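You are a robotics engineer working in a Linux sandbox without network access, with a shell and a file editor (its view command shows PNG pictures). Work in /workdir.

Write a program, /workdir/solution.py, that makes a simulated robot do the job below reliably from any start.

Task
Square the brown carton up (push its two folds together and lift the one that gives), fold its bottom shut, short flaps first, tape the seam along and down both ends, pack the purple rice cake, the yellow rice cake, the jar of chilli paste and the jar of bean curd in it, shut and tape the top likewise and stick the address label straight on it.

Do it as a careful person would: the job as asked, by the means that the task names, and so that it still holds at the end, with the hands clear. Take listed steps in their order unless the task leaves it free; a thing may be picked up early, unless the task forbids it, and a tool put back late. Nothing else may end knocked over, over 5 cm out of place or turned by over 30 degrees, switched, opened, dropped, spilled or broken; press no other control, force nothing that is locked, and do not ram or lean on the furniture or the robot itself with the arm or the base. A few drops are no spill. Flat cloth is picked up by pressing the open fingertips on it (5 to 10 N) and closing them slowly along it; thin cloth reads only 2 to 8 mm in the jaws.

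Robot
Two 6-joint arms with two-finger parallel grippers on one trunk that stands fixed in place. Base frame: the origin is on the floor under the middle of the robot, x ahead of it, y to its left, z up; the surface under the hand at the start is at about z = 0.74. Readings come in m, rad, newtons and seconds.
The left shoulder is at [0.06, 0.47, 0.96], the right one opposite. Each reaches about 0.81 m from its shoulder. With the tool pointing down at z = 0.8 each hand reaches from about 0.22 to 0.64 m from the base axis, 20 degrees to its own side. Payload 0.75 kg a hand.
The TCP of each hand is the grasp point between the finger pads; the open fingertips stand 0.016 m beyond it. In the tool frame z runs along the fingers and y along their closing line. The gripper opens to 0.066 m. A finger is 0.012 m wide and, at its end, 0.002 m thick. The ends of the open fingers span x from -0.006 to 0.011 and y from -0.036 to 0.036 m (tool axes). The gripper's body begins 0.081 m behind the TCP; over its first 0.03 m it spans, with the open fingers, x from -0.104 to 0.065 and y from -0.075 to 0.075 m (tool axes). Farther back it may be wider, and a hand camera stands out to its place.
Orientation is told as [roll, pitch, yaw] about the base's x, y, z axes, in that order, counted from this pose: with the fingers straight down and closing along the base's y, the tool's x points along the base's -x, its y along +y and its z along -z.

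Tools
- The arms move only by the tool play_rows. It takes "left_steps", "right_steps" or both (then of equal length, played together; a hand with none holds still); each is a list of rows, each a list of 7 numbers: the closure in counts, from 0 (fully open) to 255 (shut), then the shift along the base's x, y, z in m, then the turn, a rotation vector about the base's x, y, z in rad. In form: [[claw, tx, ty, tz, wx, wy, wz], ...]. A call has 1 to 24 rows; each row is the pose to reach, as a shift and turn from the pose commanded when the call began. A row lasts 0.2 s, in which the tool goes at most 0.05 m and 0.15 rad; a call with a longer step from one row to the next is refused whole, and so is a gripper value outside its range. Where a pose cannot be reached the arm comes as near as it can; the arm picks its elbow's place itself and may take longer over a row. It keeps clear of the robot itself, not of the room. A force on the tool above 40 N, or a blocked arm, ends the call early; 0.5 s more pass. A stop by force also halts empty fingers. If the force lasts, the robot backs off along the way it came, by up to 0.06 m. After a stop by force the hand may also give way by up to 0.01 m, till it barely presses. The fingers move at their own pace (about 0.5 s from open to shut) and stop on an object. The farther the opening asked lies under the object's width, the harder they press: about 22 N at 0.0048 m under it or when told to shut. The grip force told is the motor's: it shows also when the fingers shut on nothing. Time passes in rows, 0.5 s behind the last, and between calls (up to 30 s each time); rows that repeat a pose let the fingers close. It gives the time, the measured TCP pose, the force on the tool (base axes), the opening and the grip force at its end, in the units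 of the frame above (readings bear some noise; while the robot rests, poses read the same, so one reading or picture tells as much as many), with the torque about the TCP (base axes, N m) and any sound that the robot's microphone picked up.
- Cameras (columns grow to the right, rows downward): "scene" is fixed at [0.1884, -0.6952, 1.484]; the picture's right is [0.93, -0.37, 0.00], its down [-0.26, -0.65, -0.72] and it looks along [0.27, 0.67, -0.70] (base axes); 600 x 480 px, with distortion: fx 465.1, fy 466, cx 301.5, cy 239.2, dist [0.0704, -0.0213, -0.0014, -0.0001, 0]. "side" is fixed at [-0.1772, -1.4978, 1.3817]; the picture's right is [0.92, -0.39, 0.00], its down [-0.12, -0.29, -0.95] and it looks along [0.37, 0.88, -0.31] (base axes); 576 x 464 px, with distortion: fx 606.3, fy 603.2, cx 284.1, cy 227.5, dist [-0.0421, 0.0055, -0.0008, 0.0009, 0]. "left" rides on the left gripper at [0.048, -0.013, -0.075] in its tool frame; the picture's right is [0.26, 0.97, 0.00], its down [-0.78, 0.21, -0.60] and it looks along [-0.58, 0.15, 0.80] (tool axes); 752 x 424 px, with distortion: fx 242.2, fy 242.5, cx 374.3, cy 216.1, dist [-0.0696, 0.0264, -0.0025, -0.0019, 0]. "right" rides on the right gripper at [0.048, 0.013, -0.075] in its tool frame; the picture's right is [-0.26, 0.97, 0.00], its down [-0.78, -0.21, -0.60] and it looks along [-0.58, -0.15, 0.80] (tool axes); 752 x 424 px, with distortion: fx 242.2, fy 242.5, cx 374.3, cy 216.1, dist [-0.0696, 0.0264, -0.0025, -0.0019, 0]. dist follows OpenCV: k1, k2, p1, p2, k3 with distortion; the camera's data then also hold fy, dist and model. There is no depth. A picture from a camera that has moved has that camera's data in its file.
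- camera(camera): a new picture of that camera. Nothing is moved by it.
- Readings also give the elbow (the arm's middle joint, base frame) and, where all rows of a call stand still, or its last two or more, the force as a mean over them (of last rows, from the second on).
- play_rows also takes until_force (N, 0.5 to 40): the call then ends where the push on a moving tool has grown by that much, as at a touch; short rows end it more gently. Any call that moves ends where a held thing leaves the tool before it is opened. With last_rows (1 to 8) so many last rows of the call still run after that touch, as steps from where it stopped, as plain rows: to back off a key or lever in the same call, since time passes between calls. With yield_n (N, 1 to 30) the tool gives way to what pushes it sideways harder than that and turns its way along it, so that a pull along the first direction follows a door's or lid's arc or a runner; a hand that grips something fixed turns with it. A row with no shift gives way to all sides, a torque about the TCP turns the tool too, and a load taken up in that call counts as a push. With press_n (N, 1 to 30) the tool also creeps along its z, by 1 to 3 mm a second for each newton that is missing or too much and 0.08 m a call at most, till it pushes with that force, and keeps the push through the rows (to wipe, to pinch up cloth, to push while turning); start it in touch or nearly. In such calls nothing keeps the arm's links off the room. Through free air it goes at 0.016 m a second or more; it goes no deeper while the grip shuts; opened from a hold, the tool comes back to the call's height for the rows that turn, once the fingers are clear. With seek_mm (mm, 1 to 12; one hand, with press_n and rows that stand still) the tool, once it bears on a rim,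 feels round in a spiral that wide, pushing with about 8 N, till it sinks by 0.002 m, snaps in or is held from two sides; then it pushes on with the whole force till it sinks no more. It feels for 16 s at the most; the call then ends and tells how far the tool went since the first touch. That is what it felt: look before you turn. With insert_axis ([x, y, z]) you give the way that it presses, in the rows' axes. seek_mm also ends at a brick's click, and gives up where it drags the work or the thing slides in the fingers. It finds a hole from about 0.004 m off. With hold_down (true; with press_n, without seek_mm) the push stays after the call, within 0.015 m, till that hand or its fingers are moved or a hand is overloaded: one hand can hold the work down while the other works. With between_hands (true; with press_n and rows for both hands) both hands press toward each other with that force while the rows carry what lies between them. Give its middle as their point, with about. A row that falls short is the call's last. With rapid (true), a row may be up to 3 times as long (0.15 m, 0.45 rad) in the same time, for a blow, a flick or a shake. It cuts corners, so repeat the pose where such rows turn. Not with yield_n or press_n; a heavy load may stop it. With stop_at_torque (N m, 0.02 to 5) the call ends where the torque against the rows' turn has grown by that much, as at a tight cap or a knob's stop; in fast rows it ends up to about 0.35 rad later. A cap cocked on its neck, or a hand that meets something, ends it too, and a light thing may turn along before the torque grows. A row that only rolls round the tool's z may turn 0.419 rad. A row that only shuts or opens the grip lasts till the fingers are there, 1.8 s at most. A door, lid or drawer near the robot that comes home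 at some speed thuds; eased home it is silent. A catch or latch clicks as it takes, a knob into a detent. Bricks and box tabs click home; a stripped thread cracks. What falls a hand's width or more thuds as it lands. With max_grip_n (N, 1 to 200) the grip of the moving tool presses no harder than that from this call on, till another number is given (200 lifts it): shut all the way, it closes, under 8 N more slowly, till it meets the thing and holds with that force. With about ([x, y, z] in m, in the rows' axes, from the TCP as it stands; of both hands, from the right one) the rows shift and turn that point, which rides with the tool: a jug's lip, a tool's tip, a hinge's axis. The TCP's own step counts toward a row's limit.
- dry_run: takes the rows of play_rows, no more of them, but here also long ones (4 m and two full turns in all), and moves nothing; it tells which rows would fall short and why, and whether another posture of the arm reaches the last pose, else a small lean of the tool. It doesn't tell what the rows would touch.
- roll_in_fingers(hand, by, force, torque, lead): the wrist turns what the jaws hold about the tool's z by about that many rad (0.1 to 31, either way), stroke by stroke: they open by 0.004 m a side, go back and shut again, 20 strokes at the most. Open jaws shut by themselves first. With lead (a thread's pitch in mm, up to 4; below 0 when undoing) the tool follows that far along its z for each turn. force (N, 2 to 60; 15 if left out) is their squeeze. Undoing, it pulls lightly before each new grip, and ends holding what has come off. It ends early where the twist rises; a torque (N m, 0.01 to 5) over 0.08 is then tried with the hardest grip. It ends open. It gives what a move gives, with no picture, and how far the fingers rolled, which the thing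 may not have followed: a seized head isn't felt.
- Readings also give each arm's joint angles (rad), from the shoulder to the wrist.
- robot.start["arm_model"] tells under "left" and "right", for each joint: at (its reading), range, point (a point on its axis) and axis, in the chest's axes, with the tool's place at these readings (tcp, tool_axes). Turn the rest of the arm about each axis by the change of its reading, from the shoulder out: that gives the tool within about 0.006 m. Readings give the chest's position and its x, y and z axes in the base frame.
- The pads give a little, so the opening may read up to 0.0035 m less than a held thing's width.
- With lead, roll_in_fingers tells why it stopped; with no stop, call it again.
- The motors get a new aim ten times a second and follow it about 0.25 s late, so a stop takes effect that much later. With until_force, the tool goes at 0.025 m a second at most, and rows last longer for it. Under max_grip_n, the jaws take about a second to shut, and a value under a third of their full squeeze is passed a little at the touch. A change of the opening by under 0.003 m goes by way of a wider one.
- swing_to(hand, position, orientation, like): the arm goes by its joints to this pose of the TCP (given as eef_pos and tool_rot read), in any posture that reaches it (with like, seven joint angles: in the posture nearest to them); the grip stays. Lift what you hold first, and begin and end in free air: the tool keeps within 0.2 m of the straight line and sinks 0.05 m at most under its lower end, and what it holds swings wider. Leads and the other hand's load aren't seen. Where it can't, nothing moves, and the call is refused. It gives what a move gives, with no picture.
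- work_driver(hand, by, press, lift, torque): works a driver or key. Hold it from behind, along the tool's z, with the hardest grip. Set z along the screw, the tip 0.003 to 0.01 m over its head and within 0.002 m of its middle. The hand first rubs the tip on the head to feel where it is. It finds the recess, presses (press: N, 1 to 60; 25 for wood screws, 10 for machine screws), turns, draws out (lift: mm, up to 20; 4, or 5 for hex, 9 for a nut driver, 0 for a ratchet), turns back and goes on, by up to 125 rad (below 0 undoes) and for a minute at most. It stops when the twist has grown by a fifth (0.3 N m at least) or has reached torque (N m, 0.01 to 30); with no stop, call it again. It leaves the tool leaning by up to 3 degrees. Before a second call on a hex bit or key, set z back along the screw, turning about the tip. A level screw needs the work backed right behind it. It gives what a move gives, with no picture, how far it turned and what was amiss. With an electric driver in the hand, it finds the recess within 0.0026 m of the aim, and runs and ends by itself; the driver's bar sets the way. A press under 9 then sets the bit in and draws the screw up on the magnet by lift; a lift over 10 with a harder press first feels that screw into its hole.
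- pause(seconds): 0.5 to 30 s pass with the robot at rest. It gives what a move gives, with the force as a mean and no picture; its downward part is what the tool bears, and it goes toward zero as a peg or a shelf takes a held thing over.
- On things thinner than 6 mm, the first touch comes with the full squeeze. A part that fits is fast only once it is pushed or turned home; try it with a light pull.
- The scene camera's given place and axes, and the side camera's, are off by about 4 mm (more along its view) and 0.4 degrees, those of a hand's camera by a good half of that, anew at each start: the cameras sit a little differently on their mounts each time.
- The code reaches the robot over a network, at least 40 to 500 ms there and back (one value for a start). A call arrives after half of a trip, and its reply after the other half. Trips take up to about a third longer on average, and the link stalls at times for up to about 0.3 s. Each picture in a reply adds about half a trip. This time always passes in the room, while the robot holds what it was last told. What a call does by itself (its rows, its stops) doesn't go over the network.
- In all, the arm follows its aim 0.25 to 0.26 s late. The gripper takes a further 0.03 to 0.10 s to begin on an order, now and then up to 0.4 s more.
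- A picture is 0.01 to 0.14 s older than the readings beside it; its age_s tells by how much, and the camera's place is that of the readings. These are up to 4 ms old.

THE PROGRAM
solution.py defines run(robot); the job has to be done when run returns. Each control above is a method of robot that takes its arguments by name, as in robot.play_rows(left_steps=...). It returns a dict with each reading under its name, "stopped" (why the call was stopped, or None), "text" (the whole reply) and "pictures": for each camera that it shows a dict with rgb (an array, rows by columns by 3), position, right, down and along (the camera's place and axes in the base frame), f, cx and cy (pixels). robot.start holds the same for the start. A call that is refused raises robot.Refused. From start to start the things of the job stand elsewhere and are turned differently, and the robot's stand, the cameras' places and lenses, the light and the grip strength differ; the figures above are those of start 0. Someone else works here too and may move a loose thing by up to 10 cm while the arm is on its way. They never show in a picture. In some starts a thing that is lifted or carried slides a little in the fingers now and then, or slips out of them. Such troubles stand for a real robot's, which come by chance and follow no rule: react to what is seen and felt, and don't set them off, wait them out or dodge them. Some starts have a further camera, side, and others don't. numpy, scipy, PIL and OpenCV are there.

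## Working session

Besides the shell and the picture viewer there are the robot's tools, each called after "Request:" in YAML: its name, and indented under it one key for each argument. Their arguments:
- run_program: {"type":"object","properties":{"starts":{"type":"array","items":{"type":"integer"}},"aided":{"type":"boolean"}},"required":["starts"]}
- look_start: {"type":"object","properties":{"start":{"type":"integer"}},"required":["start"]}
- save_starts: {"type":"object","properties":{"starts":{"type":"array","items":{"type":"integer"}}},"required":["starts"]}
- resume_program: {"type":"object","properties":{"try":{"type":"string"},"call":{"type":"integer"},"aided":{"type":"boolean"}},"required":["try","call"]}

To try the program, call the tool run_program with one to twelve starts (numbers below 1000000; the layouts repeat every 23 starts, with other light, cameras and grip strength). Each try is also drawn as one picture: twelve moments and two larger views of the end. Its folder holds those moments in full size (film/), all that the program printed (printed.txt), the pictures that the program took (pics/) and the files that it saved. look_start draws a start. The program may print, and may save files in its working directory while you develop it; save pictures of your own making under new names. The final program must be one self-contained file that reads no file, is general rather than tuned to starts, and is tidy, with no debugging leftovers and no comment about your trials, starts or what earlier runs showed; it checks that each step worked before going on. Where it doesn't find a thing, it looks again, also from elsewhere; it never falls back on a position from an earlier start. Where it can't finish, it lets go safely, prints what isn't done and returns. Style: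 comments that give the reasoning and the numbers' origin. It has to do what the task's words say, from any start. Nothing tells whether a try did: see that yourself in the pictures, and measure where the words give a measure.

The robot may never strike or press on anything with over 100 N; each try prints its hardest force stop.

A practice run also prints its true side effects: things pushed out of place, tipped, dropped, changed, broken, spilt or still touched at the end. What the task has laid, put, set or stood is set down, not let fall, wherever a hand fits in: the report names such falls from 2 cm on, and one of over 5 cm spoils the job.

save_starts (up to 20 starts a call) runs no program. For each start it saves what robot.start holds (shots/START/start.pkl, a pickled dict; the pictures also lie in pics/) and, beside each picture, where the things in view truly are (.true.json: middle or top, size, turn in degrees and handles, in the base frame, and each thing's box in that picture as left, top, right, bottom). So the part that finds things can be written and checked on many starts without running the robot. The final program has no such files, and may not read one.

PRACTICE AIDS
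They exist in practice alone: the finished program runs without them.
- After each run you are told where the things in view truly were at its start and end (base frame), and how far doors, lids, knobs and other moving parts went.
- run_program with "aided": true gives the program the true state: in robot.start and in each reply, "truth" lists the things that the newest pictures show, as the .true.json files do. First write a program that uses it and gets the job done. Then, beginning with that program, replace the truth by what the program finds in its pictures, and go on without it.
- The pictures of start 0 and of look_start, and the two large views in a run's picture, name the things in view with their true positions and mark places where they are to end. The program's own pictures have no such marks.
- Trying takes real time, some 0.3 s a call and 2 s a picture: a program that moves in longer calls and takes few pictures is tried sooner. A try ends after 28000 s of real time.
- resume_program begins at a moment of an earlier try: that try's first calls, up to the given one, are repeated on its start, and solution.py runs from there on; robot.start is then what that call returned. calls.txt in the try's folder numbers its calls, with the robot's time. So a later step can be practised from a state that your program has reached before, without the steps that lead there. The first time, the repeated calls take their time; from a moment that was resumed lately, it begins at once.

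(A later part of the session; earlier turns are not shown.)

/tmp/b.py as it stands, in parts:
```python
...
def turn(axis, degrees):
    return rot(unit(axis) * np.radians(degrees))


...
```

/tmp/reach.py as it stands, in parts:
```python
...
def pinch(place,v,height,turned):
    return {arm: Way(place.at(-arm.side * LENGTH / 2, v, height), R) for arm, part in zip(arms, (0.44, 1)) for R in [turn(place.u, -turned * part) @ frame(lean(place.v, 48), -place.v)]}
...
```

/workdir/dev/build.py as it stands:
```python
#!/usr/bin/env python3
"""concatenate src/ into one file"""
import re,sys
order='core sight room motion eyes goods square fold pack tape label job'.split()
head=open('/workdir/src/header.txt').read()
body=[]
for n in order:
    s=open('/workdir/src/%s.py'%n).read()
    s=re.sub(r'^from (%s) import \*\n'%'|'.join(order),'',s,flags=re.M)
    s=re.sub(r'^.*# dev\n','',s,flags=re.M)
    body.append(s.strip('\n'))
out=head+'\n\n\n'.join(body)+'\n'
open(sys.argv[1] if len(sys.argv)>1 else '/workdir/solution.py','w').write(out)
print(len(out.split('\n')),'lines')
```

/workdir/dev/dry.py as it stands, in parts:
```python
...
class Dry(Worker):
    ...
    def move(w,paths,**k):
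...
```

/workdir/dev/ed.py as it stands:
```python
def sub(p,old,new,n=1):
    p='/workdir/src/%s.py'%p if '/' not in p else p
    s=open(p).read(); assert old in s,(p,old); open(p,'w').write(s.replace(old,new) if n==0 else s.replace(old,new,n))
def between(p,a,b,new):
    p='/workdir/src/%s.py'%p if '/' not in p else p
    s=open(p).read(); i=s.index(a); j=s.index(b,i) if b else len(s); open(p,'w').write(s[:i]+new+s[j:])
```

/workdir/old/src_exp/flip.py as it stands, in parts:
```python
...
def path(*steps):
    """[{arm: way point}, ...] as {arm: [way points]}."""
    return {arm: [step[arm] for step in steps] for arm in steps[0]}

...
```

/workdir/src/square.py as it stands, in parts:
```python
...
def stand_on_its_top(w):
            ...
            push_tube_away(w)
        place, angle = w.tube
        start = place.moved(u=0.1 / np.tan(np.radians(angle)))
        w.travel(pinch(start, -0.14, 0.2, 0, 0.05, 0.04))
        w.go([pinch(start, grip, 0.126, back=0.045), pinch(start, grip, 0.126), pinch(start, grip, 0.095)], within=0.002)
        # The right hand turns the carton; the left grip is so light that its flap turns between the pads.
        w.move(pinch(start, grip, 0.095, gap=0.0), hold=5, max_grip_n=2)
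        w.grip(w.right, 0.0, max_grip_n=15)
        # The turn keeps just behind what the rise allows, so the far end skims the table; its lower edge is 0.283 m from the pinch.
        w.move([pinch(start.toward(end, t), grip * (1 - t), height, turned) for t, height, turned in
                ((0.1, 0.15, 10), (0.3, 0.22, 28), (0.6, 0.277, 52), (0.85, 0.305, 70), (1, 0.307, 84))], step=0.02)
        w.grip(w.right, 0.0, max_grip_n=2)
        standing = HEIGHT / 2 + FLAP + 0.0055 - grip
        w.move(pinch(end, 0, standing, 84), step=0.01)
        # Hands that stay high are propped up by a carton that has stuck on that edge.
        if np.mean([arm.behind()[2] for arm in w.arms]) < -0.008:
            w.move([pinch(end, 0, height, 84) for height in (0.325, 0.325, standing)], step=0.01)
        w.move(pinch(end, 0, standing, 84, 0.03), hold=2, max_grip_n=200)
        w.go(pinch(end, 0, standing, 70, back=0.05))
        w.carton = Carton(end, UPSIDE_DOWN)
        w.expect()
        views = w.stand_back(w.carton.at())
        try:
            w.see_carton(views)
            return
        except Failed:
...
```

```bash
cd /workdir; python3 - <<'E'
import sys; sys.path.insert(0,'dev')
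from ed import *
sub('square','(0.6, 0.277, 52), (0.85, 0.305, 70), (1, 0.307, 84))]','(0.6, 0.277, 52), (0.85, 0.303, 68), (1, 0.307, 79))]')
sub('square','''        # The turn keeps just behind what the rise allows, so the far end skims the table; its lower edge is 0.283 m from the pinch.
''','''        # The turn keeps behind what the rise allows, so the far end skims the table: its lower edge is 0.283 m from the pinch.
        # At the top the right wrist's range ends some degrees short of the whole turn.
''')
sub('square','''            w.move([pinch(end, 0, height, 84) for height in (0.325, 0.325, standing)], step=0.01)
''','''            w.move(pinch(end, 0, 0.325, 73), step=0.015, hold=4)
            w.move(pinch(end, 0, standing, 84), step=0.01)
''')
E
cat dev/dryall.sh; time JOLT=1 dev/dryall.sh
```

```text
#!/bin/bash
cd /workdir; (python3 dev/dry.py 0 1 2 3 4 5 6 7 8 9 10 > /tmp/d1.txt 2>&1 &  python3 dev/dry.py 11 12 13 14 15 16 17 18 19 20 21 22 > /tmp/d2.txt 2>&1; wait); cat /tmp/d1.txt /tmp/d2.txt | cut -c1-${1:-420}
0 t=953 flat [  0.432  -0.122 -95.   ] 11 pack -0.025 | stand_on_its_top/l/slab -18
1 t=981 flat [   0.42   -0.1  -100.  ] 12 pack -0.025 route drag_by_flap r 12 | stand_on_its_top/r/slab -18
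2 t=945 flat [  0.445  -0.205 -95.   ] 2 pack -0.075 route drag_by_flap r 14 | pick/l/feeder -12
3 t=924 flat [  0.445  -0.1   -95.   ] 11 pack -0.025 |
4 t=952 flat [   0.42    -0.077 -100.   ] 12 pack -0.025 route drag_by_flap r 12 | stand_on_its_top/l/slab -18
5 t=944 flat [  0.445  -0.13  -90.   ] 16 pack -0.025 |
6 t=939 flat [  0.445  -0.13  -90.   ] 16 pack -0.025 route drag_by_flap r 14 | stand_on_its_top/l/slab -8
7 t=984 flat [  0.445  -0.085 -85.   ] 12 pack -0.025 route drag_by_flap r 15 | stand_on_its_top/r/slab -18
8 t=948 flat [  0.445  -0.107 -95.   ] 11 pack -0.025 |
9 t=945 flat [   0.432   -0.107 -100.   ] 16 pack -0.025 route drag_by_flap r 12 | stand_on_its_top/l/slab -6 stand_on_its_top/r/slab -10
10 t=981 flat [   0.432   -0.137 -100.   ] 12 pack -0.025 |
11 t=936 flat [  0.42   -0.077 -85.   ] 3 pack -0.025 route drag_by_flap r 12 |
12 t=969 flat [  0.42   -0.122 -85.   ] 7 pack -0.025 route drag_by_flap r 15 | stand_on_its_top/l/slab -18
13 t=963 flat [   0.42    -0.077 -100.   ] 6 pack -0.025 route drag_by_flap r 14 |
14 t=951 flat [  0.445  -0.13  -90.   ] 16 pack -0.025 route drag_by_flap r 12 | stick_label/l/slab -8
15 t=964 flat [  0.432  -0.107 -90.   ] 13 pack -0.025 route drag_by_flap r 12 | stand_on_its_top/l/slab -5 stand_on_its_top/r/slab -5
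16 t=935 flat [   0.42   -0.1  -100.  ] 10 pack -0.025 |
17 t=951 flat [   0.42    -0.077 -100.   ] 7 pack -0.025 route drag_by_flap r 14 | stand_on_its_top/l/slab -18
18 t=936 flat [  0.432  -0.107 -95.   ] 11 pack -0.025 |
19 t=941 flat [   0.432   -0.122 -100.   ] 11 pack -0.025 route drag_by_flap r 15 |
20 t=917 flat [  0.432  -0.1   -90.   ] 11 pack -0.025 route drag_by_flap r 15 | stand_on_its_top/l/slab -6 stand_on_its_top/r/slab -6
21 t=923 flat [  0.432  -0.137 -95.   ] 13 pack -0.025 |
22 t=942 flat [  0.445  -0.077 -85.   ] 12 pack -0.025 |
real	2m57.570s
user	5m38.208s
sys	0m0.953s
```

```bash
cd /workdir; python3 dev/build.py && cat dev/tracer.txt >> solution.py && python3 -m py_compile solution.py && cp solution.py old/solution_098.py && rm -rf old/src_098 && cp -r src old/src_098
```

```text
2574 lines
```

Request:
run_program:
  starts: [106,112,117,90,91,92,93,95,96,97,98,99]

```text
start 106: the program ran to its end; ended at 578 s after 288 calls; force stops 0; side effects: none; picture: runs/098_start106/film.png
truly, at the start (base frame, m): brown carton middle [0.369, -0.099, 0.742], turned -96.0 degrees; purple rice cake middle [0.296, 0.112, 0.758], turned 103.0 degrees; brown carton inside top [0.319, -0.094, 0.828], turned -96.0 degrees; yellow rice cake middle [0.406, 0.332, 0.758], turned 145.0 degrees; jar of chilli paste middle [0.331, 0.205, 0.769], turned -95.0 degrees; jar of bean curd middle [0.616, 0.048, 0.769], turned 50.0 degrees; address label middle [0.56, 0.173, 0.815], turned -64.0 degrees; brown carton left wall middle [0.372, -0.064, 0.749], turned to 2.0 degrees (shut 90.0, open 0.0); brown carton left bottom flap middle [0.278, -0.055, 0.749], turned to 0.0 degrees (shut 90.0, open 0.0); brown carton front bottom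 flap middle [0.27, -0.089, 0.742], turned to 0.0 degrees (shut 90.0, open 0.0); brown carton left top flap middle [0.467, -0.074, 0.749], turned to 0.0 degrees (shut 90.0, open 0.0); brown carton front top flap middle [0.467, -0.109, 0.742], turned to 0.0 degrees (shut 90.0, open 0.0); brown carton back wall middle [0.352, -0.268, 0.752], turned to 178.0 degrees (shut 90.0, open 0.0); brown carton back bottom flap middle [0.253, -0.258, 0.752], turned to 0.0 degrees (shut 90.0, open 0.0); brown carton back top flap middle [0.45, -0.278, 0.752], turned to 0.0 degrees (shut 90.0, open 0.0); brown carton right wall middle [0.348, -0.304, 0.745], turned to 2.0 degrees (shut 90.0, open 0.0)
truly, at the end (base frame, m): brown carton middle [0.342, -0.079, 0.881], turned -33.0 degrees; purple rice cake middle [0.522, 0.337, 0.758], turned -4.0 degrees; brown carton inside top [0.389, -0.006, 0.931], turned -33.0 degrees; yellow rice cake middle [0.406, 0.332, 0.758], turned 145.0 degrees; jar of chilli paste middle [0.331, 0.205, 0.769], turned -95.0 degrees; jar of bean curd middle [0.289, 0.321, 0.769], turned -42.0 degrees; address label middle [0.56, 0.173, 0.815], turned -64.0 degrees; brown carton back bottom flap middle [0.462, 0.049, 0.98], turned to -1.5 degrees (shut 90.0, open 0.0); brown carton left bottom flap middle [0.3, 0.05, 0.976], turned to 1.3 degrees (shut 90.0, open 0.0); brown carton front bottom flap middle [0.342, -0.079, 0.98], turned to -1.4 degrees (shut 90.0, open 0.0); brown carton right bottom flap middle [0.505, -0.082, 0.976], turned to -1.1 degrees (shut 90.0, open 0.0); brown carton back wall middle [0.461, 0.048, 0.881], turned to 100.8 degrees (shut 90.0, open 0.0); brown carton left wall middle [0.3, 0.051, 0.881], turned to 79.2 degrees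 (shut 90.0, open 0.0); brown carton right wall middle [0.504, -0.082, 0.881], turned to 79.2 degrees (shut 90.0, open 0.0); brown carton back top flap middle [0.461, 0.047, 0.783], turned to 0.8 degrees (shut 90.0, open 0.0); brown carton left top flap middle [0.3, 0.051, 0.787], turned to 0.0 degrees (shut 90.0, open 0.0)
truly, parts that move: brown carton left wall turns from 90 (shut) to 0 (open) degrees: 2 at the start, 2 to 135 on the way, 79.2 at the end; brown carton left bottom flap turns from 90 (shut) to 0 (open) degrees: 0 at the start, -3 to 2.2 on the way, 1.3 at the end; brown carton front bottom flap turns from 90 (shut) to 0 (open) degrees: 0 at the start, -2.6 to 2.3 on the way, -1.4 at the end; brown carton left top flap turns from 90 (shut) to 0 (open) degrees: 0 at the start, 0 to 0 on the way, 0 at the end; brown carton front top flap turns from 90 (shut) to 0 (open) degrees: 0 at the start, 0 to 0.5 on the way, 0.4 at the end; brown carton back wall turns from 90 (shut) to 0 (open) degrees: 178 at the start, 45 to 178 on the way, 100.8 at the end; brown carton back bottom flap turns from 90 (shut) to 0 (open) degrees: 0 at the start, -1.6 to 0 on the way, -1.5 at the end; brown carton back top flap turns from 90 (shut) to 0 (open) degrees: 0 at the start, 0 to 0.8 on the way, 0.8 at the end
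Trouble with finding the things: not everything was found on the table.
Trouble with finding the things: not everything was found on the table.
Trouble with clearing the place: the left hand lost what it held.
Trouble with folding the bottom: the left hand is held up on its way.
Trouble with folding the bottom: the left hand is held up on its way.
Trouble with folding the bottom: the left hand is held up on its way.
Trouble with folding the bottom: the left hand is held up on its way.
Trouble with folding the bottom: the left hand is held up on its way.
Trouble with folding the bottom: the left hand is held up on its way.
Not done: folding the bottom, taping the bottom, turning it over, packing, folding the top, taping the top, sticking the label on.

start 112: the program ran to its end; ended at 1079 s after 606 calls; force stops 0; side effects: none; picture: runs/098_start112/film.png
truly, at the start (base frame, m): brown carton middle [0.473, 0.013, 0.742], turned -106.0 degrees; purple rice cake middle [0.328, 0.372, 0.758], turned -123.0 degrees; brown carton inside top [0.425, 0.026, 0.828], turned -106.0 degrees; yellow rice cake middle [0.391, 0.237, 0.758], turned 12.0 degrees; jar of chilli paste middle [0.282, 0.232, 0.769], turned 81.0 degrees; jar of bean curd middle [0.538, 0.193, 0.769], turned -71.0 degrees; address label middle [0.484, 0.337, 0.815], turned -96.0 degrees; brown carton back bottom flap middle [0.332, -0.124, 0.752], turned to 0.0 degrees (shut 90.0, open 0.0); brown carton front bottom flap middle [0.378, 0.04, 0.742], turned to 0.0 degrees (shut 90.0, open 0.0); brown carton left bottom flap middle [0.391, 0.072, 0.749], turned to 0.0 degrees (shut 90.0, open 0.0); brown carton back wall middle [0.427, -0.151, 0.752], turned to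 178.0 degrees (shut 90.0, open 0.0); brown carton right bottom flap middle [0.326, -0.159, 0.745], turned to -0.0 degrees (shut 90.0, open 0.0); brown carton left wall middle [0.483, 0.047, 0.749], turned to 2.0 degrees (shut 90.0, open 0.0); brown carton right wall middle [0.418, -0.185, 0.745], turned to 2.0 degrees (shut 90.0, open 0.0); brown carton back top flap middle [0.522, -0.177, 0.752], turned to 0.0 degrees (shut 90.0, open 0.0); brown carton front top flap middle [0.568, -0.014, 0.742], turned to 0.0 degrees (shut 90.0, open 0.0)
truly, at the end (base frame, m): brown carton middle [0.347, -0.089, 0.797], turned 150.0 degrees; purple rice cake middle [0.338, -0.026, 0.765], turned -123.0 degrees; brown carton inside top [0.39, -0.014, 0.748], turned 150.0 degrees; yellow rice cake middle [0.387, 0.04, 0.764], turned 65.0 degrees; jar of chilli paste middle [0.431, -0.089, 0.776], turned 134.0 degrees; jar of bean curd middle [0.483, -0.013, 0.776], turned -50.0 degrees; address label middle [0.421, 0.022, 0.855], turned -118.0 degrees; label feeder middle [0.459, 0.346, 0.777], turned -97.0 degrees; red tape gun middle [0.536, -0.395, 0.769], turned 17.0 degrees; brown carton front top flap middle [0.368, -0.052, 0.853], turned to 90.1 degrees (shut 90.0, open 0.0); brown carton right top flap middle [0.321, 0.026, 0.849], turned to 90.0 degrees (shut 90.0, open 0.0); brown carton left top flap middle [0.457, -0.053, 0.849], turned to 90.0 degrees (shut 90.0, open 0.0)
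truly, parts that move: brown carton back bottom flap turns from 90 (shut) to 0 (open) degrees: 0 at the start, -56.3 to 90.4 on the way, 90 at the end; brown carton front bottom flap turns from 90 (shut) to 0 (open) degrees: 0 at the start, -60.5 to 90.4 on the way, 90 at the end; brown carton left bottom flap turns from 90 (shut) to 0 (open) degrees: 0 at the start, -5 to 158.4 on the way, 89.7 at the end; brown carton back wall turns from 90 (shut) to 0 (open) degrees: 178 at the start, 45 to 178 on the way, 90.7 at the end; brown carton right bottom flap turns from 90 (shut) to 0 (open) degrees: -0 at the start, -7.2 to 156.2 on the way, 89.7 at the end; brown carton left wall turns from 90 (shut) to 0 (open) degrees: 2 at the start, 2 to 135 on the way, 89.3 at the end; brown carton right wall turns from 90 (shut) to 0 (open) degrees: 2 at the start, 2 to 135 on the way, 89.3 at the end; brown carton back top flap turns from 90 (shut) to 0 (open) degrees: 0 at the start, -58.4 to 90.3 on the way, 90.3 at the end
The carton is packed, taped and labelled.

start 117: the program ran to its end; ended at 1445 s after 674 calls; force stops 0; side effects: none; picture: runs/098_start117/film.png
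truly, at the start (base frame, m): brown carton middle [0.395, -0.072, 0.742], turned -88.0 degrees; purple rice cake middle [0.24, 0.118, 0.758], turned -81.0 degrees; brown carton inside top [0.346, -0.074, 0.828], turned -88.0 degrees; yellow rice cake middle [0.298, 0.314, 0.758], turned -73.0 degrees; jar of chilli paste middle [0.257, 0.216, 0.769], turned 61.0 degrees; jar of bean curd middle [0.562, 0.224, 0.769], turned -27.0 degrees; address label middle [0.411, 0.146, 0.815], turned -73.0 degrees; red tape gun middle [0.474, -0.486, 0.769], turned -4.0 degrees; label feeder middle [0.436, 0.154, 0.777], turned -73.0 degrees; brown carton right wall middle [0.401, -0.277, 0.745], turned to 2.0 degrees (shut 90.0, open 0.0); brown carton right bottom flap middle [0.307, -0.28, 0.745], turned to -0.0 degrees (shut 90.0, open 0.0); brown carton back wall middle [0.4, -0.242, 0.752], turned to 178.0 degrees (shut 90.0, open 0.0); brown carton right top flap middle [0.496, -0.274, 0.745], turned to -0.0 degrees (shut 90.0, open 0.0); brown carton back bottom flap middle [0.302, -0.245, 0.752], turned to 0.0 degrees (shut 90.0, open 0.0); brown carton back top flap middle [0.499, -0.239, 0.752], turned to 0.0 degrees (shut 90.0, open 0.0); brown carton left wall middle [0.394, -0.037, 0.749], turned to 2.0 degrees (shut 90.0, open 0.0)
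truly, at the end (base frame, m): brown carton middle [0.329, -0.126, 0.797], turned 140.0 degrees; purple rice cake middle [0.319, -0.071, 0.765], turned -128.0 degrees; brown carton inside top [0.384, -0.06, 0.748], turned 140.0 degrees; yellow rice cake middle [0.377, -0.018, 0.765], turned -129.0 degrees; jar of chilli paste middle [0.426, -0.154, 0.776], turned 143.0 degrees; jar of bean curd middle [0.471, -0.098, 0.776], turned -23.0 degrees; address label middle [0.41, -0.03, 0.855], turned -128.0 degrees; red tape gun middle [0.488, -0.483, 0.769], turned 1.0 degrees; brown carton front top flap middle [0.356, -0.093, 0.853], turned to 90.1 degrees (shut 90.0, open 0.0); brown carton left top flap middle [0.444, -0.11, 0.849], turned to 90.0 degrees (shut 90.0, open 0.0); label feeder middle [0.436, 0.154, 0.777], turned -72.0 degrees; brown carton left wall middle [0.477, -0.137, 0.797], turned to 89.4 degrees (shut 90.0, open 0.0)
truly, parts that move: brown carton right wall turns from 90 (shut) to 0 (open) degrees: 2 at the start, 2 to 135 on the way, 89.4 at the end; brown carton right bottom flap turns from 90 (shut) to 0 (open) degrees: -0 at the start, -2.3 to 158.3 on the way, 89.7 at the end; brown carton back wall turns from 90 (shut) to 0 (open) degrees: 178 at the start, 45 to 178 on the way, 90.6 at the end; brown carton right top flap turns from 90 (shut) to 0 (open) degrees: -0 at the start, -0.3 to 139.2 on the way, 90 at the end; brown carton back bottom flap turns from 90 (shut) to 0 (open) degrees: 0 at the start, -41 to 90.4 on the way, 90 at the end; brown carton back top flap turns from 90 (shut) to 0 (open) degrees: 0 at the start, -45.2 to 90.3 on the way, 90.3 at the end; brown carton left wall turns from 90 (shut) to 0 (open) degrees: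 2 at the start, 2 to 97 on the way, 89.4 at the end; brown carton front bottom flap turns from 90 (shut) to 0 (open) degrees: 0 at the start, -53.4 to 90.4 on the way, 90 at the end
Trouble with packing: the jar of bean curd does not go down into the carton.
The carton is packed, taped and labelled.

start 90: the program ran to its end; ended at 1095 s after 572 calls; force stops 0; side effects: none; picture: runs/098_start90/film.png
truly, at the start (base frame, m): brown carton middle [0.455, -0.086, 0.742], turned -87.0 degrees; purple rice cake middle [0.377, 0.2, 0.758], turned -81.0 degrees; brown carton inside top [0.405, -0.089, 0.828], turned -87.0 degrees; yellow rice cake middle [0.333, 0.332, 0.758], turned -78.0 degrees; jar of chilli paste middle [0.309, 0.112, 0.769], turned 42.0 degrees; jar of bean curd middle [0.544, 0.113, 0.769], turned 173.0 degrees; address label middle [0.548, 0.27, 0.815], turned -116.0 degrees; brown carton left bottom flap middle [0.358, -0.056, 0.749], turned to 0.0 degrees (shut 90.0, open 0.0); brown carton front bottom flap middle [0.356, -0.092, 0.742], turned to 0.0 degrees (shut 90.0, open 0.0); brown carton left wall middle [0.453, -0.051, 0.749], turned to 2.0 degrees (shut 90.0, open 0.0); label feeder middle [0.572, 0.259, 0.777], turned -116.0 degrees; brown carton back bottom flap middle [0.365, -0.261, 0.752], turned to 0.0 degrees (shut 90.0, open 0.0); brown carton back wall middle [0.464, -0.256, 0.752], turned to 178.0 degrees (shut 90.0, open 0.0); brown carton left top flap middle [0.547, -0.046, 0.749], turned to 0.0 degrees (shut 90.0, open 0.0); brown carton front top flap middle [0.553, -0.081, 0.742], turned to 0.0 degrees (shut 90.0, open 0.0); brown carton right bottom flap middle [0.371, -0.296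, 0.745], turned to -0.0 degrees (shut 90.0, open 0.0)
truly, at the end (base frame, m): brown carton middle [0.359, -0.095, 0.797], turned 147.0 degrees; purple rice cake middle [0.361, -0.043, 0.764], turned 61.0 degrees; brown carton inside top [0.406, -0.022, 0.748], turned 147.0 degrees; yellow rice cake middle [0.407, 0.024, 0.764], turned -122.0 degrees; jar of chilli paste middle [0.449, -0.103, 0.776], turned 66.0 degrees; jar of bean curd middle [0.494, -0.03, 0.776], turned -145.0 degrees; address label middle [0.432, 0.01, 0.855], turned -123.0 degrees; red tape gun middle [0.5, -0.478, 0.769], turned 31.0 degrees; brown carton front top flap middle [0.383, -0.059, 0.853], turned to 90.2 degrees (shut 90.0, open 0.0); label feeder middle [0.572, 0.259, 0.777], turned -116.0 degrees; brown carton left top flap middle [0.472, -0.065, 0.849], turned to 90.0 degrees (shut 90.0, open 0.0); brown carton right top flap middle [0.34, 0.021, 0.849], turned to 90.0 degrees (shut 90.0, open 0.0)
truly, parts that move: brown carton left bottom flap turns from 90 (shut) to 0 (open) degrees: 0 at the start, -2.1 to 156.8 on the way, 89.7 at the end; brown carton front bottom flap turns from 90 (shut) to 0 (open) degrees: 0 at the start, -60.3 to 90.4 on the way, 90 at the end; brown carton left wall turns from 90 (shut) to 0 (open) degrees: 2 at the start, 2 to 135 on the way, 89.3 at the end; brown carton back bottom flap turns from 90 (shut) to 0 (open) degrees: 0 at the start, -33.7 to 90.3 on the way, 90 at the end; brown carton back wall turns from 90 (shut) to 0 (open) degrees: 178 at the start, 45 to 178 on the way, 90.7 at the end; brown carton left top flap turns from 90 (shut) to 0 (open) degrees: 0 at the start, -0.8 to 105.7 on the way, 90 at the end; brown carton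 front top flap turns from 90 (shut) to 0 (open) degrees: 0 at the start, -52.5 to 90.3 on the way, 90.2 at the end; brown carton right bottom flap turns from 90 (shut) to 0 (open) degrees: -0 at the start, -0 to 150.7 on the way, 89.7 at the end
The carton is packed, taped and labelled.

start 91: the program ran to its end; ended at 1166 s after 570 calls; force stops 0; side effects: none; picture: runs/098_start91/film.png
truly, at the start (base frame, m): purple rice cake middle [0.327, 0.154, 0.758], turned -82.0 degrees; brown carton inside top [0.376, -0.082, 0.828], turned -76.0 degrees; yellow rice cake middle [0.345, 0.318, 0.758], turned -163.0 degrees; jar of chilli paste middle [0.239, 0.347, 0.769], turned 41.0 degrees; jar of bean curd middle [0.541, 0.117, 0.769], turned -87.0 degrees; address label middle [0.524, 0.23, 0.815], turned -91.0 degrees; brown carton left bottom flap middle [0.324, -0.059, 0.749], turned to 0.0 degrees (shut 90.0, open 0.0); brown carton front bottom flap middle [0.328, -0.094, 0.742], turned to 0.0 degrees (shut 90.0, open 0.0); brown carton left wall middle [0.416, -0.036, 0.749], turned to 2.0 degrees (shut 90.0, open 0.0); label feeder middle [0.55, 0.229, 0.777], turned -91.0 degrees; brown carton left top flap middle [0.508, -0.012, 0.749], turned to 0.0 degrees (shut 90.0, open 0.0); brown carton back bottom flap middle [0.37, -0.259, 0.752], turned to 0.0 degrees (shut 90.0, open 0.0); brown carton front top flap middle [0.52, -0.046, 0.742], turned to 0.0 degrees (shut 90.0, open 0.0); brown carton back wall middle [0.466, -0.234, 0.752], turned to 178.0 degrees (shut 90.0, open 0.0); brown carton right bottom flap middle [0.382, -0.292, 0.745], turned to -0.0 degrees (shut 90.0, open 0.0); brown carton right wall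 middle [0.475, -0.269, 0.745], turned to 2.0 degrees (shut 90.0, open 0.0)
truly, at the end (base frame, m): brown carton middle [0.362, -0.1, 0.797], turned 154.0 degrees; purple rice cake middle [0.351, -0.051, 0.765], turned -115.0 degrees; brown carton inside top [0.399, -0.022, 0.748], turned 154.0 degrees; yellow rice cake middle [0.391, 0.021, 0.764], turned -108.0 degrees; jar of chilli paste middle [0.455, -0.101, 0.776], turned 144.0 degrees; jar of bean curd middle [0.483, -0.018, 0.776], turned -139.0 degrees; address label middle [0.423, 0.008, 0.856], turned -114.0 degrees; red tape gun middle [0.452, -0.484, 0.769], turned 12.0 degrees; brown carton front top flap middle [0.38, -0.061, 0.853], turned to 90.1 degrees (shut 90.0, open 0.0); label feeder middle [0.55, 0.229, 0.777], turned -91.0 degrees; brown carton left top flap middle [0.469, -0.056, 0.849], turned to 90.0 degrees (shut 90.0, open 0.0)
truly, parts that move: brown carton left bottom flap turns from 90 (shut) to 0 (open) degrees: 0 at the start, 0 to 152.6 on the way, 89.7 at the end; brown carton front bottom flap turns from 90 (shut) to 0 (open) degrees: 0 at the start, -56.3 to 90.3 on the way, 90 at the end; brown carton left wall turns from 90 (shut) to 0 (open) degrees: 2 at the start, 2 to 96.3 on the way, 89.4 at the end; brown carton left top flap turns from 90 (shut) to 0 (open) degrees: 0 at the start, -1.1 to 104.9 on the way, 90 at the end; brown carton back bottom flap turns from 90 (shut) to 0 (open) degrees: 0 at the start, -39 to 90.3 on the way, 90 at the end; brown carton front top flap turns from 90 (shut) to 0 (open) degrees: 0 at the start, -48.8 to 90.3 on the way, 90.1 at the end; brown carton back wall turns from 90 (shut) to 0 (open) degrees: 178 at the start, 45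 to 178 on the way, 90.6 at the end; brown carton right bottom flap turns from 90 (shut) to 0 (open) degrees: -0 at the start, -1.4 to 150.6 on the way, 89.7 at the end
The carton is packed, taped and labelled.

start 92: the program ran to its end; ended at 1115 s after 577 calls; force stops 0; side effects: none; picture: runs/098_start92/film.png
truly, at the start (base frame, m): brown carton middle [0.426, -0.101, 0.742], turned -90.0 degrees; purple rice cake middle [0.363, 0.127, 0.758], turned -103.0 degrees; brown carton inside top [0.376, -0.101, 0.828], turned -90.0 degrees; yellow rice cake middle [0.367, 0.222, 0.758], turned -82.0 degrees; jar of chilli paste middle [0.335, 0.339, 0.769], turned -65.0 degrees; jar of bean curd middle [0.529, 0.121, 0.769], turned 94.0 degrees; address label middle [0.617, 0.247, 0.815], turned -68.0 degrees; brown carton left bottom flap middle [0.331, -0.066, 0.749], turned to 0.0 degrees (shut 90.0, open 0.0); brown carton front bottom flap middle [0.327, -0.101, 0.742], turned to 0.0 degrees (shut 90.0, open 0.0); brown carton left wall middle [0.426, -0.066, 0.749], turned to 2.0 degrees (shut 90.0, open 0.0); brown carton left top flap middle [0.521, -0.065, 0.749], turned to 0.0 degrees (shut 90.0, open 0.0); brown carton front top flap middle [0.525, -0.101, 0.742], turned to 0.0 degrees (shut 90.0, open 0.0); brown carton back bottom flap middle [0.327, -0.271, 0.752], turned to 0.0 degrees (shut 90.0, open 0.0); brown carton back wall middle [0.426, -0.271, 0.752], turned to 178.0 degrees (shut 90.0, open 0.0); brown carton right bottom flap middle [0.331, -0.306, 0.745], turned to -0.0 degrees (shut 90.0, open 0.0); brown carton right wall middle [0.426, -0.306, 0.745], turned to 2.0 degrees (shut 90.0, open 0.0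)
truly, at the end (base frame, m): brown carton middle [0.357, -0.101, 0.797], turned 147.0 degrees; purple rice cake middle [0.345, -0.048, 0.765], turned -127.0 degrees; brown carton inside top [0.404, -0.028, 0.748], turned 147.0 degrees; yellow rice cake middle [0.401, 0.015, 0.764], turned 61.0 degrees; jar of chilli paste middle [0.442, -0.097, 0.776], turned -78.0 degrees; jar of bean curd middle [0.497, -0.034, 0.776], turned 106.0 degrees; address label middle [0.424, 0.0, 0.855], turned -121.0 degrees; red tape gun middle [0.465, -0.472, 0.769], turned 9.0 degrees; brown carton front top flap middle [0.381, -0.065, 0.853], turned to 90.2 degrees (shut 90.0, open 0.0); brown carton left top flap middle [0.469, -0.07, 0.849], turned to 90.0 degrees (shut 90.0, open 0.0)
truly, parts that move: brown carton left bottom flap turns from 90 (shut) to 0 (open) degrees: 0 at the start, -1.4 to 155.2 on the way, 89.7 at the end; brown carton front bottom flap turns from 90 (shut) to 0 (open) degrees: 0 at the start, -60.8 to 90.4 on the way, 90 at the end; brown carton left wall turns from 90 (shut) to 0 (open) degrees: 2 at the start, 2 to 135 on the way, 89.2 at the end; brown carton left top flap turns from 90 (shut) to 0 (open) degrees: 0 at the start, 0 to 104.7 on the way, 90 at the end; brown carton front top flap turns from 90 (shut) to 0 (open) degrees: 0 at the start, -55.1 to 90.3 on the way, 90.2 at the end; brown carton back bottom flap turns from 90 (shut) to 0 (open) degrees: 0 at the start, -30.7 to 90.4 on the way, 90 at the end; brown carton back wall turns from 90 (shut) to 0 (open) degrees: 178 at the start, 45 to 178 on the way, 90.8 at the end; brown carton right bottom flap turns from 90 (shut) to 0 (open) degrees: -0 at the start, -0 to 153.1 on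 the way, 89.7 at the end
The carton is packed, taped and labelled.

start 93: the program ran to its end; ended at 1938 s after 1032 calls; force stops 0; side effects: none; picture: runs/098_start93/film.png
truly, at the start (base frame, m): purple rice cake middle [0.335, 0.185, 0.758], turned -87.0 degrees; brown carton inside top [0.442, -0.001, 0.828], turned -104.0 degrees; yellow rice cake middle [0.326, 0.344, 0.758], turned 178.0 degrees; jar of chilli paste middle [0.465, 0.172, 0.769], turned -90.0 degrees; jar of bean curd middle [0.539, 0.163, 0.769], turned -117.0 degrees; address label middle [0.515, 0.285, 0.815], turned -90.0 degrees; brown carton back bottom flap middle [0.352, -0.154, 0.752], turned to 0.0 degrees (shut 90.0, open 0.0); brown carton front bottom flap middle [0.394, 0.011, 0.742], turned to 0.0 degrees (shut 90.0, open 0.0); brown carton left bottom flap middle [0.406, 0.044, 0.749], turned to 0.0 degrees (shut 90.0, open 0.0); brown carton right bottom flap middle [0.347, -0.189, 0.745], turned to -0.0 degrees (shut 90.0, open 0.0); brown carton back wall middle [0.447, -0.178, 0.752], turned to 178.0 degrees (shut 90.0, open 0.0); brown carton left wall middle [0.498, 0.02, 0.749], turned to 2.0 degrees (shut 90.0, open 0.0); brown carton right wall middle [0.439, -0.212, 0.745], turned to 2.0 degrees (shut 90.0, open 0.0); brown carton back top flap middle [0.543, -0.203, 0.752], turned to 0.0 degrees (shut 90.0, open 0.0); brown carton front top flap middle [0.585, -0.038, 0.742], turned to 0.0 degrees (shut 90.0, open 0.0); brown carton left top flap middle [0.59, -0.003, 0.749], turned to 0.0 degrees (shut 90.0, open 0.0)
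truly, at the end (base frame, m): brown carton middle [0.34, -0.129, 0.881], turned -34.0 degrees; purple rice cake middle [0.441, 0.443, 0.758], turned -96.0 degrees; brown carton inside top [0.388, -0.056, 0.931], turned -34.0 degrees; yellow rice cake middle [0.326, 0.344, 0.758], turned 178.0 degrees; jar of chilli paste middle [0.304, 0.479, 0.769], turned -12.0 degrees; jar of bean curd middle [0.576, 0.441, 0.769], turned -88.0 degrees; address label middle [0.515, 0.285, 0.815], turned -90.0 degrees; brown carton right bottom flap middle [0.457, -0.1, 0.932], turned to 91.5 degrees (shut 90.0, open 0.0); brown carton left bottom flap middle [0.324, -0.016, 0.93], turned to 94.9 degrees (shut 90.0, open 0.0); brown carton front bottom flap middle [0.364, -0.093, 0.937], turned to 90.4 degrees (shut 90.0, open 0.0); brown carton right wall middle [0.492, -0.125, 0.881], turned to 88.0 degrees (shut 90.0, open 0.0); brown carton left wall middle [0.289, 0.01, 0.881], turned to 88.0 degrees (shut 90.0, open 0.0); brown carton back bottom flap middle [0.417, -0.023, 0.937], turned to 89.9 degrees (shut 90.0, open 0.0); brown carton back wall middle [0.441, 0.013, 0.881], turned to 92.0 degrees (shut 90.0, open 0.0); brown carton right top flap middle [0.492, -0.125, 0.787], turned to 0.0 degrees (shut 90.0, open 0.0); brown carton left top flap middle [0.289, 0.01, 0.787], turned to 0.0 degrees (shut 90.0, open 0.0)
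truly, parts that move: brown carton back bottom flap turns from 90 (shut) to 0 (open) degrees: 0 at the start, -27.3 to 90.4 on the way, 89.9 at the end; brown carton front bottom flap turns from 90 (shut) to 0 (open) degrees: 0 at the start, -65.5 to 90.4 on the way, 90.4 at the end; brown carton left bottom flap turns from 90 (shut) to 0 (open) degrees: 0 at the start, -2.5 to 157.8 on the way, 94.9 at the end; brown carton right bottom flap turns from 90 (shut) to 0 (open) degrees: -0 at the start, -2.5 to 151.7 on the way, 91.5 at the end; brown carton back wall turns from 90 (shut) to 0 (open) degrees: 178 at the start, 45 to 178 on the way, 92 at the end; brown carton left wall turns from 90 (shut) to 0 (open) degrees: 2 at the start, 2 to 135 on the way, 88 at the end; brown carton right wall turns from 90 (shut) to 0 (open) degrees: 2 at the start, 2 to 135 on the way, 88 at the end; brown carton back top flap turns from 90 (shut) to 0 (open) degrees: 0 at the start, -2.4 to 4.6 on the way, 2.1 at the end
Trouble with taping the bottom: the tape leaves a part of the seam bare.
Trouble with taping the bottom: the tape leaves a part of the seam bare.
Trouble with taping the bottom: the tape leaves a part of the seam bare.
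Trouble with taping the bottom: the tape leaves a part of the seam bare.
Trouble with taping the bottom: the tape leaves a part of the seam bare.
Trouble with taping the bottom: the tape leaves a part of the seam bare.
Not done: taping the bottom, turning it over, packing, folding the top, taping the top, sticking the label on.

start 95: the program ran to its end; ended at 1168 s after 567 calls; force stops 0; side effects: none; picture: runs/098_start95/film.png
truly, at the start (base frame, m): brown carton middle [0.46, -0.015, 0.742], turned -90.0 degrees; purple rice cake middle [0.385, 0.185, 0.758], turned -87.0 degrees; brown carton inside top [0.41, -0.015, 0.828], turned -90.0 degrees; yellow rice cake middle [0.373, 0.288, 0.758], turned 73.0 degrees; jar of chilli paste middle [0.515, 0.172, 0.769], turned -90.0 degrees; jar of bean curd middle [0.663, 0.153, 0.769], turned -59.0 degrees; address label middle [0.565, 0.285, 0.815], turned -90.0 degrees; brown carton front bottom flap middle [0.361, -0.015, 0.742], turned to 0.0 degrees (shut 90.0, open 0.0); brown carton back bottom flap middle [0.361, -0.185, 0.752], turned to 0.0 degrees (shut 90.0, open 0.0); brown carton left bottom flap middle [0.365, 0.02, 0.749], turned to 0.0 degrees (shut 90.0, open 0.0); brown carton right bottom flap middle [0.365, -0.22, 0.745], turned to -0.0 degrees (shut 90.0, open 0.0); brown carton back wall middle [0.46, -0.185, 0.752], turned to 178.0 degrees (shut 90.0, open 0.0); brown carton left wall middle [0.46, 0.02, 0.749], turned to 2.0 degrees (shut 90.0, open 0.0); brown carton right wall middle [0.46, -0.22, 0.745], turned to 2.0 degrees (shut 90.0, open 0.0); label feeder middle [0.591, 0.285, 0.777], turned -90.0 degrees; brown carton front top flap middle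 [0.559, -0.015, 0.742], turned to 0.0 degrees (shut 90.0, open 0.0)
truly, at the end (base frame, m): brown carton middle [0.359, -0.092, 0.797], turned 152.0 degrees; purple rice cake middle [0.348, -0.03, 0.765], turned -119.0 degrees; brown carton inside top [0.399, -0.015, 0.748], turned 152.0 degrees; yellow rice cake middle [0.394, 0.036, 0.764], turned 59.0 degrees; jar of chilli paste middle [0.45, -0.094, 0.776], turned -162.0 degrees; jar of bean curd middle [0.498, -0.015, 0.776], turned -64.0 degrees; address label middle [0.424, 0.01, 0.855], turned -116.0 degrees; red tape gun middle [0.488, -0.426, 0.769], turned 11.0 degrees; brown carton front top flap middle [0.379, -0.054, 0.853], turned to 90.2 degrees (shut 90.0, open 0.0); label feeder middle [0.592, 0.284, 0.777], turned -90.0 degrees; brown carton right top flap middle [0.329, 0.023, 0.849], turned to 90.0 degrees (shut 90.0, open 0.0); brown carton left top flap middle [0.468, -0.052, 0.849], turned to 90.0 degrees (shut 90.0, open 0.0)
truly, parts that move: brown carton front bottom flap turns from 90 (shut) to 0 (open) degrees: 0 at the start, -62.8 to 90.4 on the way, 90 at the end; brown carton back bottom flap turns from 90 (shut) to 0 (open) degrees: 0 at the start, -28.6 to 90.4 on the way, 90 at the end; brown carton left bottom flap turns from 90 (shut) to 0 (open) degrees: 0 at the start, -2.8 to 158.5 on the way, 89.7 at the end; brown carton right bottom flap turns from 90 (shut) to 0 (open) degrees: -0 at the start, -6 to 151 on the way, 89.7 at the end; brown carton back wall turns from 90 (shut) to 0 (open) degrees: 178 at the start, 45 to 178 on the way, 90.8 at the end; brown carton left wall turns from 90 (shut) to 0 (open) degrees: 2 at the start, 2 to 135 on the way, 89.2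 at the end; brown carton right wall turns from 90 (shut) to 0 (open) degrees: 2 at the start, 2 to 135 on the way, 89.2 at the end; brown carton front top flap turns from 90 (shut) to 0 (open) degrees: 0 at the start, -55.7 to 90.3 on the way, 90.2 at the end
The carton is packed, taped and labelled.

start 96: the program ran to its end; ended at 1227 s after 660 calls; force stops 0; side effects: none; picture: runs/098_start96/film.png
truly, at the start (base frame, m): brown carton middle [0.315, -0.032, 0.742], turned -79.0 degrees; purple rice cake middle [0.32, 0.196, 0.758], turned -88.0 degrees; brown carton inside top [0.266, -0.041, 0.828], turned -79.0 degrees; yellow rice cake middle [0.268, 0.28, 0.758], turned -94.0 degrees; jar of chilli paste middle [0.431, 0.214, 0.769], turned -72.0 degrees; jar of bean curd middle [0.321, 0.364, 0.769], turned 152.0 degrees; address label middle [0.472, 0.325, 0.815], turned -90.0 degrees; brown carton left wall middle [0.308, 0.003, 0.749], turned to 2.0 degrees (shut 90.0, open 0.0); brown carton left top flap middle [0.402, 0.021, 0.749], turned to 0.0 degrees (shut 90.0, open 0.0); brown carton front top flap middle [0.412, -0.013, 0.742], turned to 0.0 degrees (shut 90.0, open 0.0); brown carton left bottom flap middle [0.215, -0.015, 0.749], turned to 0.0 degrees (shut 90.0, open 0.0); brown carton front bottom flap middle [0.218, -0.051, 0.742], turned to 0.0 degrees (shut 90.0, open 0.0); label feeder middle [0.498, 0.325, 0.777], turned -90.0 degrees; brown carton back wall middle [0.348, -0.198, 0.752], turned to 178.0 degrees (shut 90.0, open 0.0); brown carton back top flap middle [0.445, -0.179, 0.752], turned to 0.0 degrees (shut 90.0, open 0.0); brown carton right wall middle [0.354, -0.233, 0.745],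 turned to 2.0 degrees (shut 90.0, open 0.0)
truly, at the end (base frame, m): brown carton middle [0.329, -0.08, 0.797], turned 142.0 degrees; purple rice cake middle [0.316, -0.019, 0.765], turned -132.0 degrees; brown carton inside top [0.382, -0.011, 0.748], turned 142.0 degrees; yellow rice cake middle [0.368, 0.045, 0.765], turned 51.0 degrees; jar of chilli paste middle [0.417, -0.089, 0.776], turned -165.0 degrees; jar of bean curd middle [0.459, -0.017, 0.776], turned -153.0 degrees; address label middle [0.407, 0.018, 0.855], turned -127.0 degrees; red tape gun middle [0.452, -0.408, 0.769], turned 25.0 degrees; label feeder middle [0.498, 0.325, 0.777], turned -90.0 degrees; brown carton front top flap middle [0.355, -0.046, 0.853], turned to 90.2 degrees (shut 90.0, open 0.0); brown carton right top flap middle [0.319, 0.038, 0.849], turned to 90.0 degrees (shut 90.0, open 0.0); brown carton left top flap middle [0.443, -0.059, 0.849], turned to 90.0 degrees (shut 90.0, open 0.0); brown carton right wall middle [0.285, 0.064, 0.797], turned to 89.2 degrees (shut 90.0, open 0.0)
truly, parts that move: brown carton left wall turns from 90 (shut) to 0 (open) degrees: 2 at the start, 2 to 135 on the way, 89.2 at the end; brown carton left top flap turns from 90 (shut) to 0 (open) degrees: 0 at the start, 0 to 119.8 on the way, 90 at the end; brown carton front top flap turns from 90 (shut) to 0 (open) degrees: 0 at the start, -51.3 to 90.3 on the way, 90.2 at the end; brown carton left bottom flap turns from 90 (shut) to 0 (open) degrees: 0 at the start, -2.5 to 152.5 on the way, 89.7 at the end; brown carton front bottom flap turns from 90 (shut) to 0 (open) degrees: 0 at the start, -59.7 to 90.4 on the way, 90 at the end; brown carton back wall turns from 90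 (shut) to 0 (open) degrees: 178 at the start, 45 to 178 on the way, 90.8 at the end; brown carton back top flap turns from 90 (shut) to 0 (open) degrees: 0 at the start, -54.7 to 90.3 on the way, 90.1 at the end; brown carton right wall turns from 90 (shut) to 0 (open) degrees: 2 at the start, 2 to 135 on the way, 89.2 at the end
The carton is packed, taped and labelled.

start 97: the program ran to its end; ended at 1071 s after 589 calls; force stops 0; side effects: none; picture: runs/098_start97/film.png
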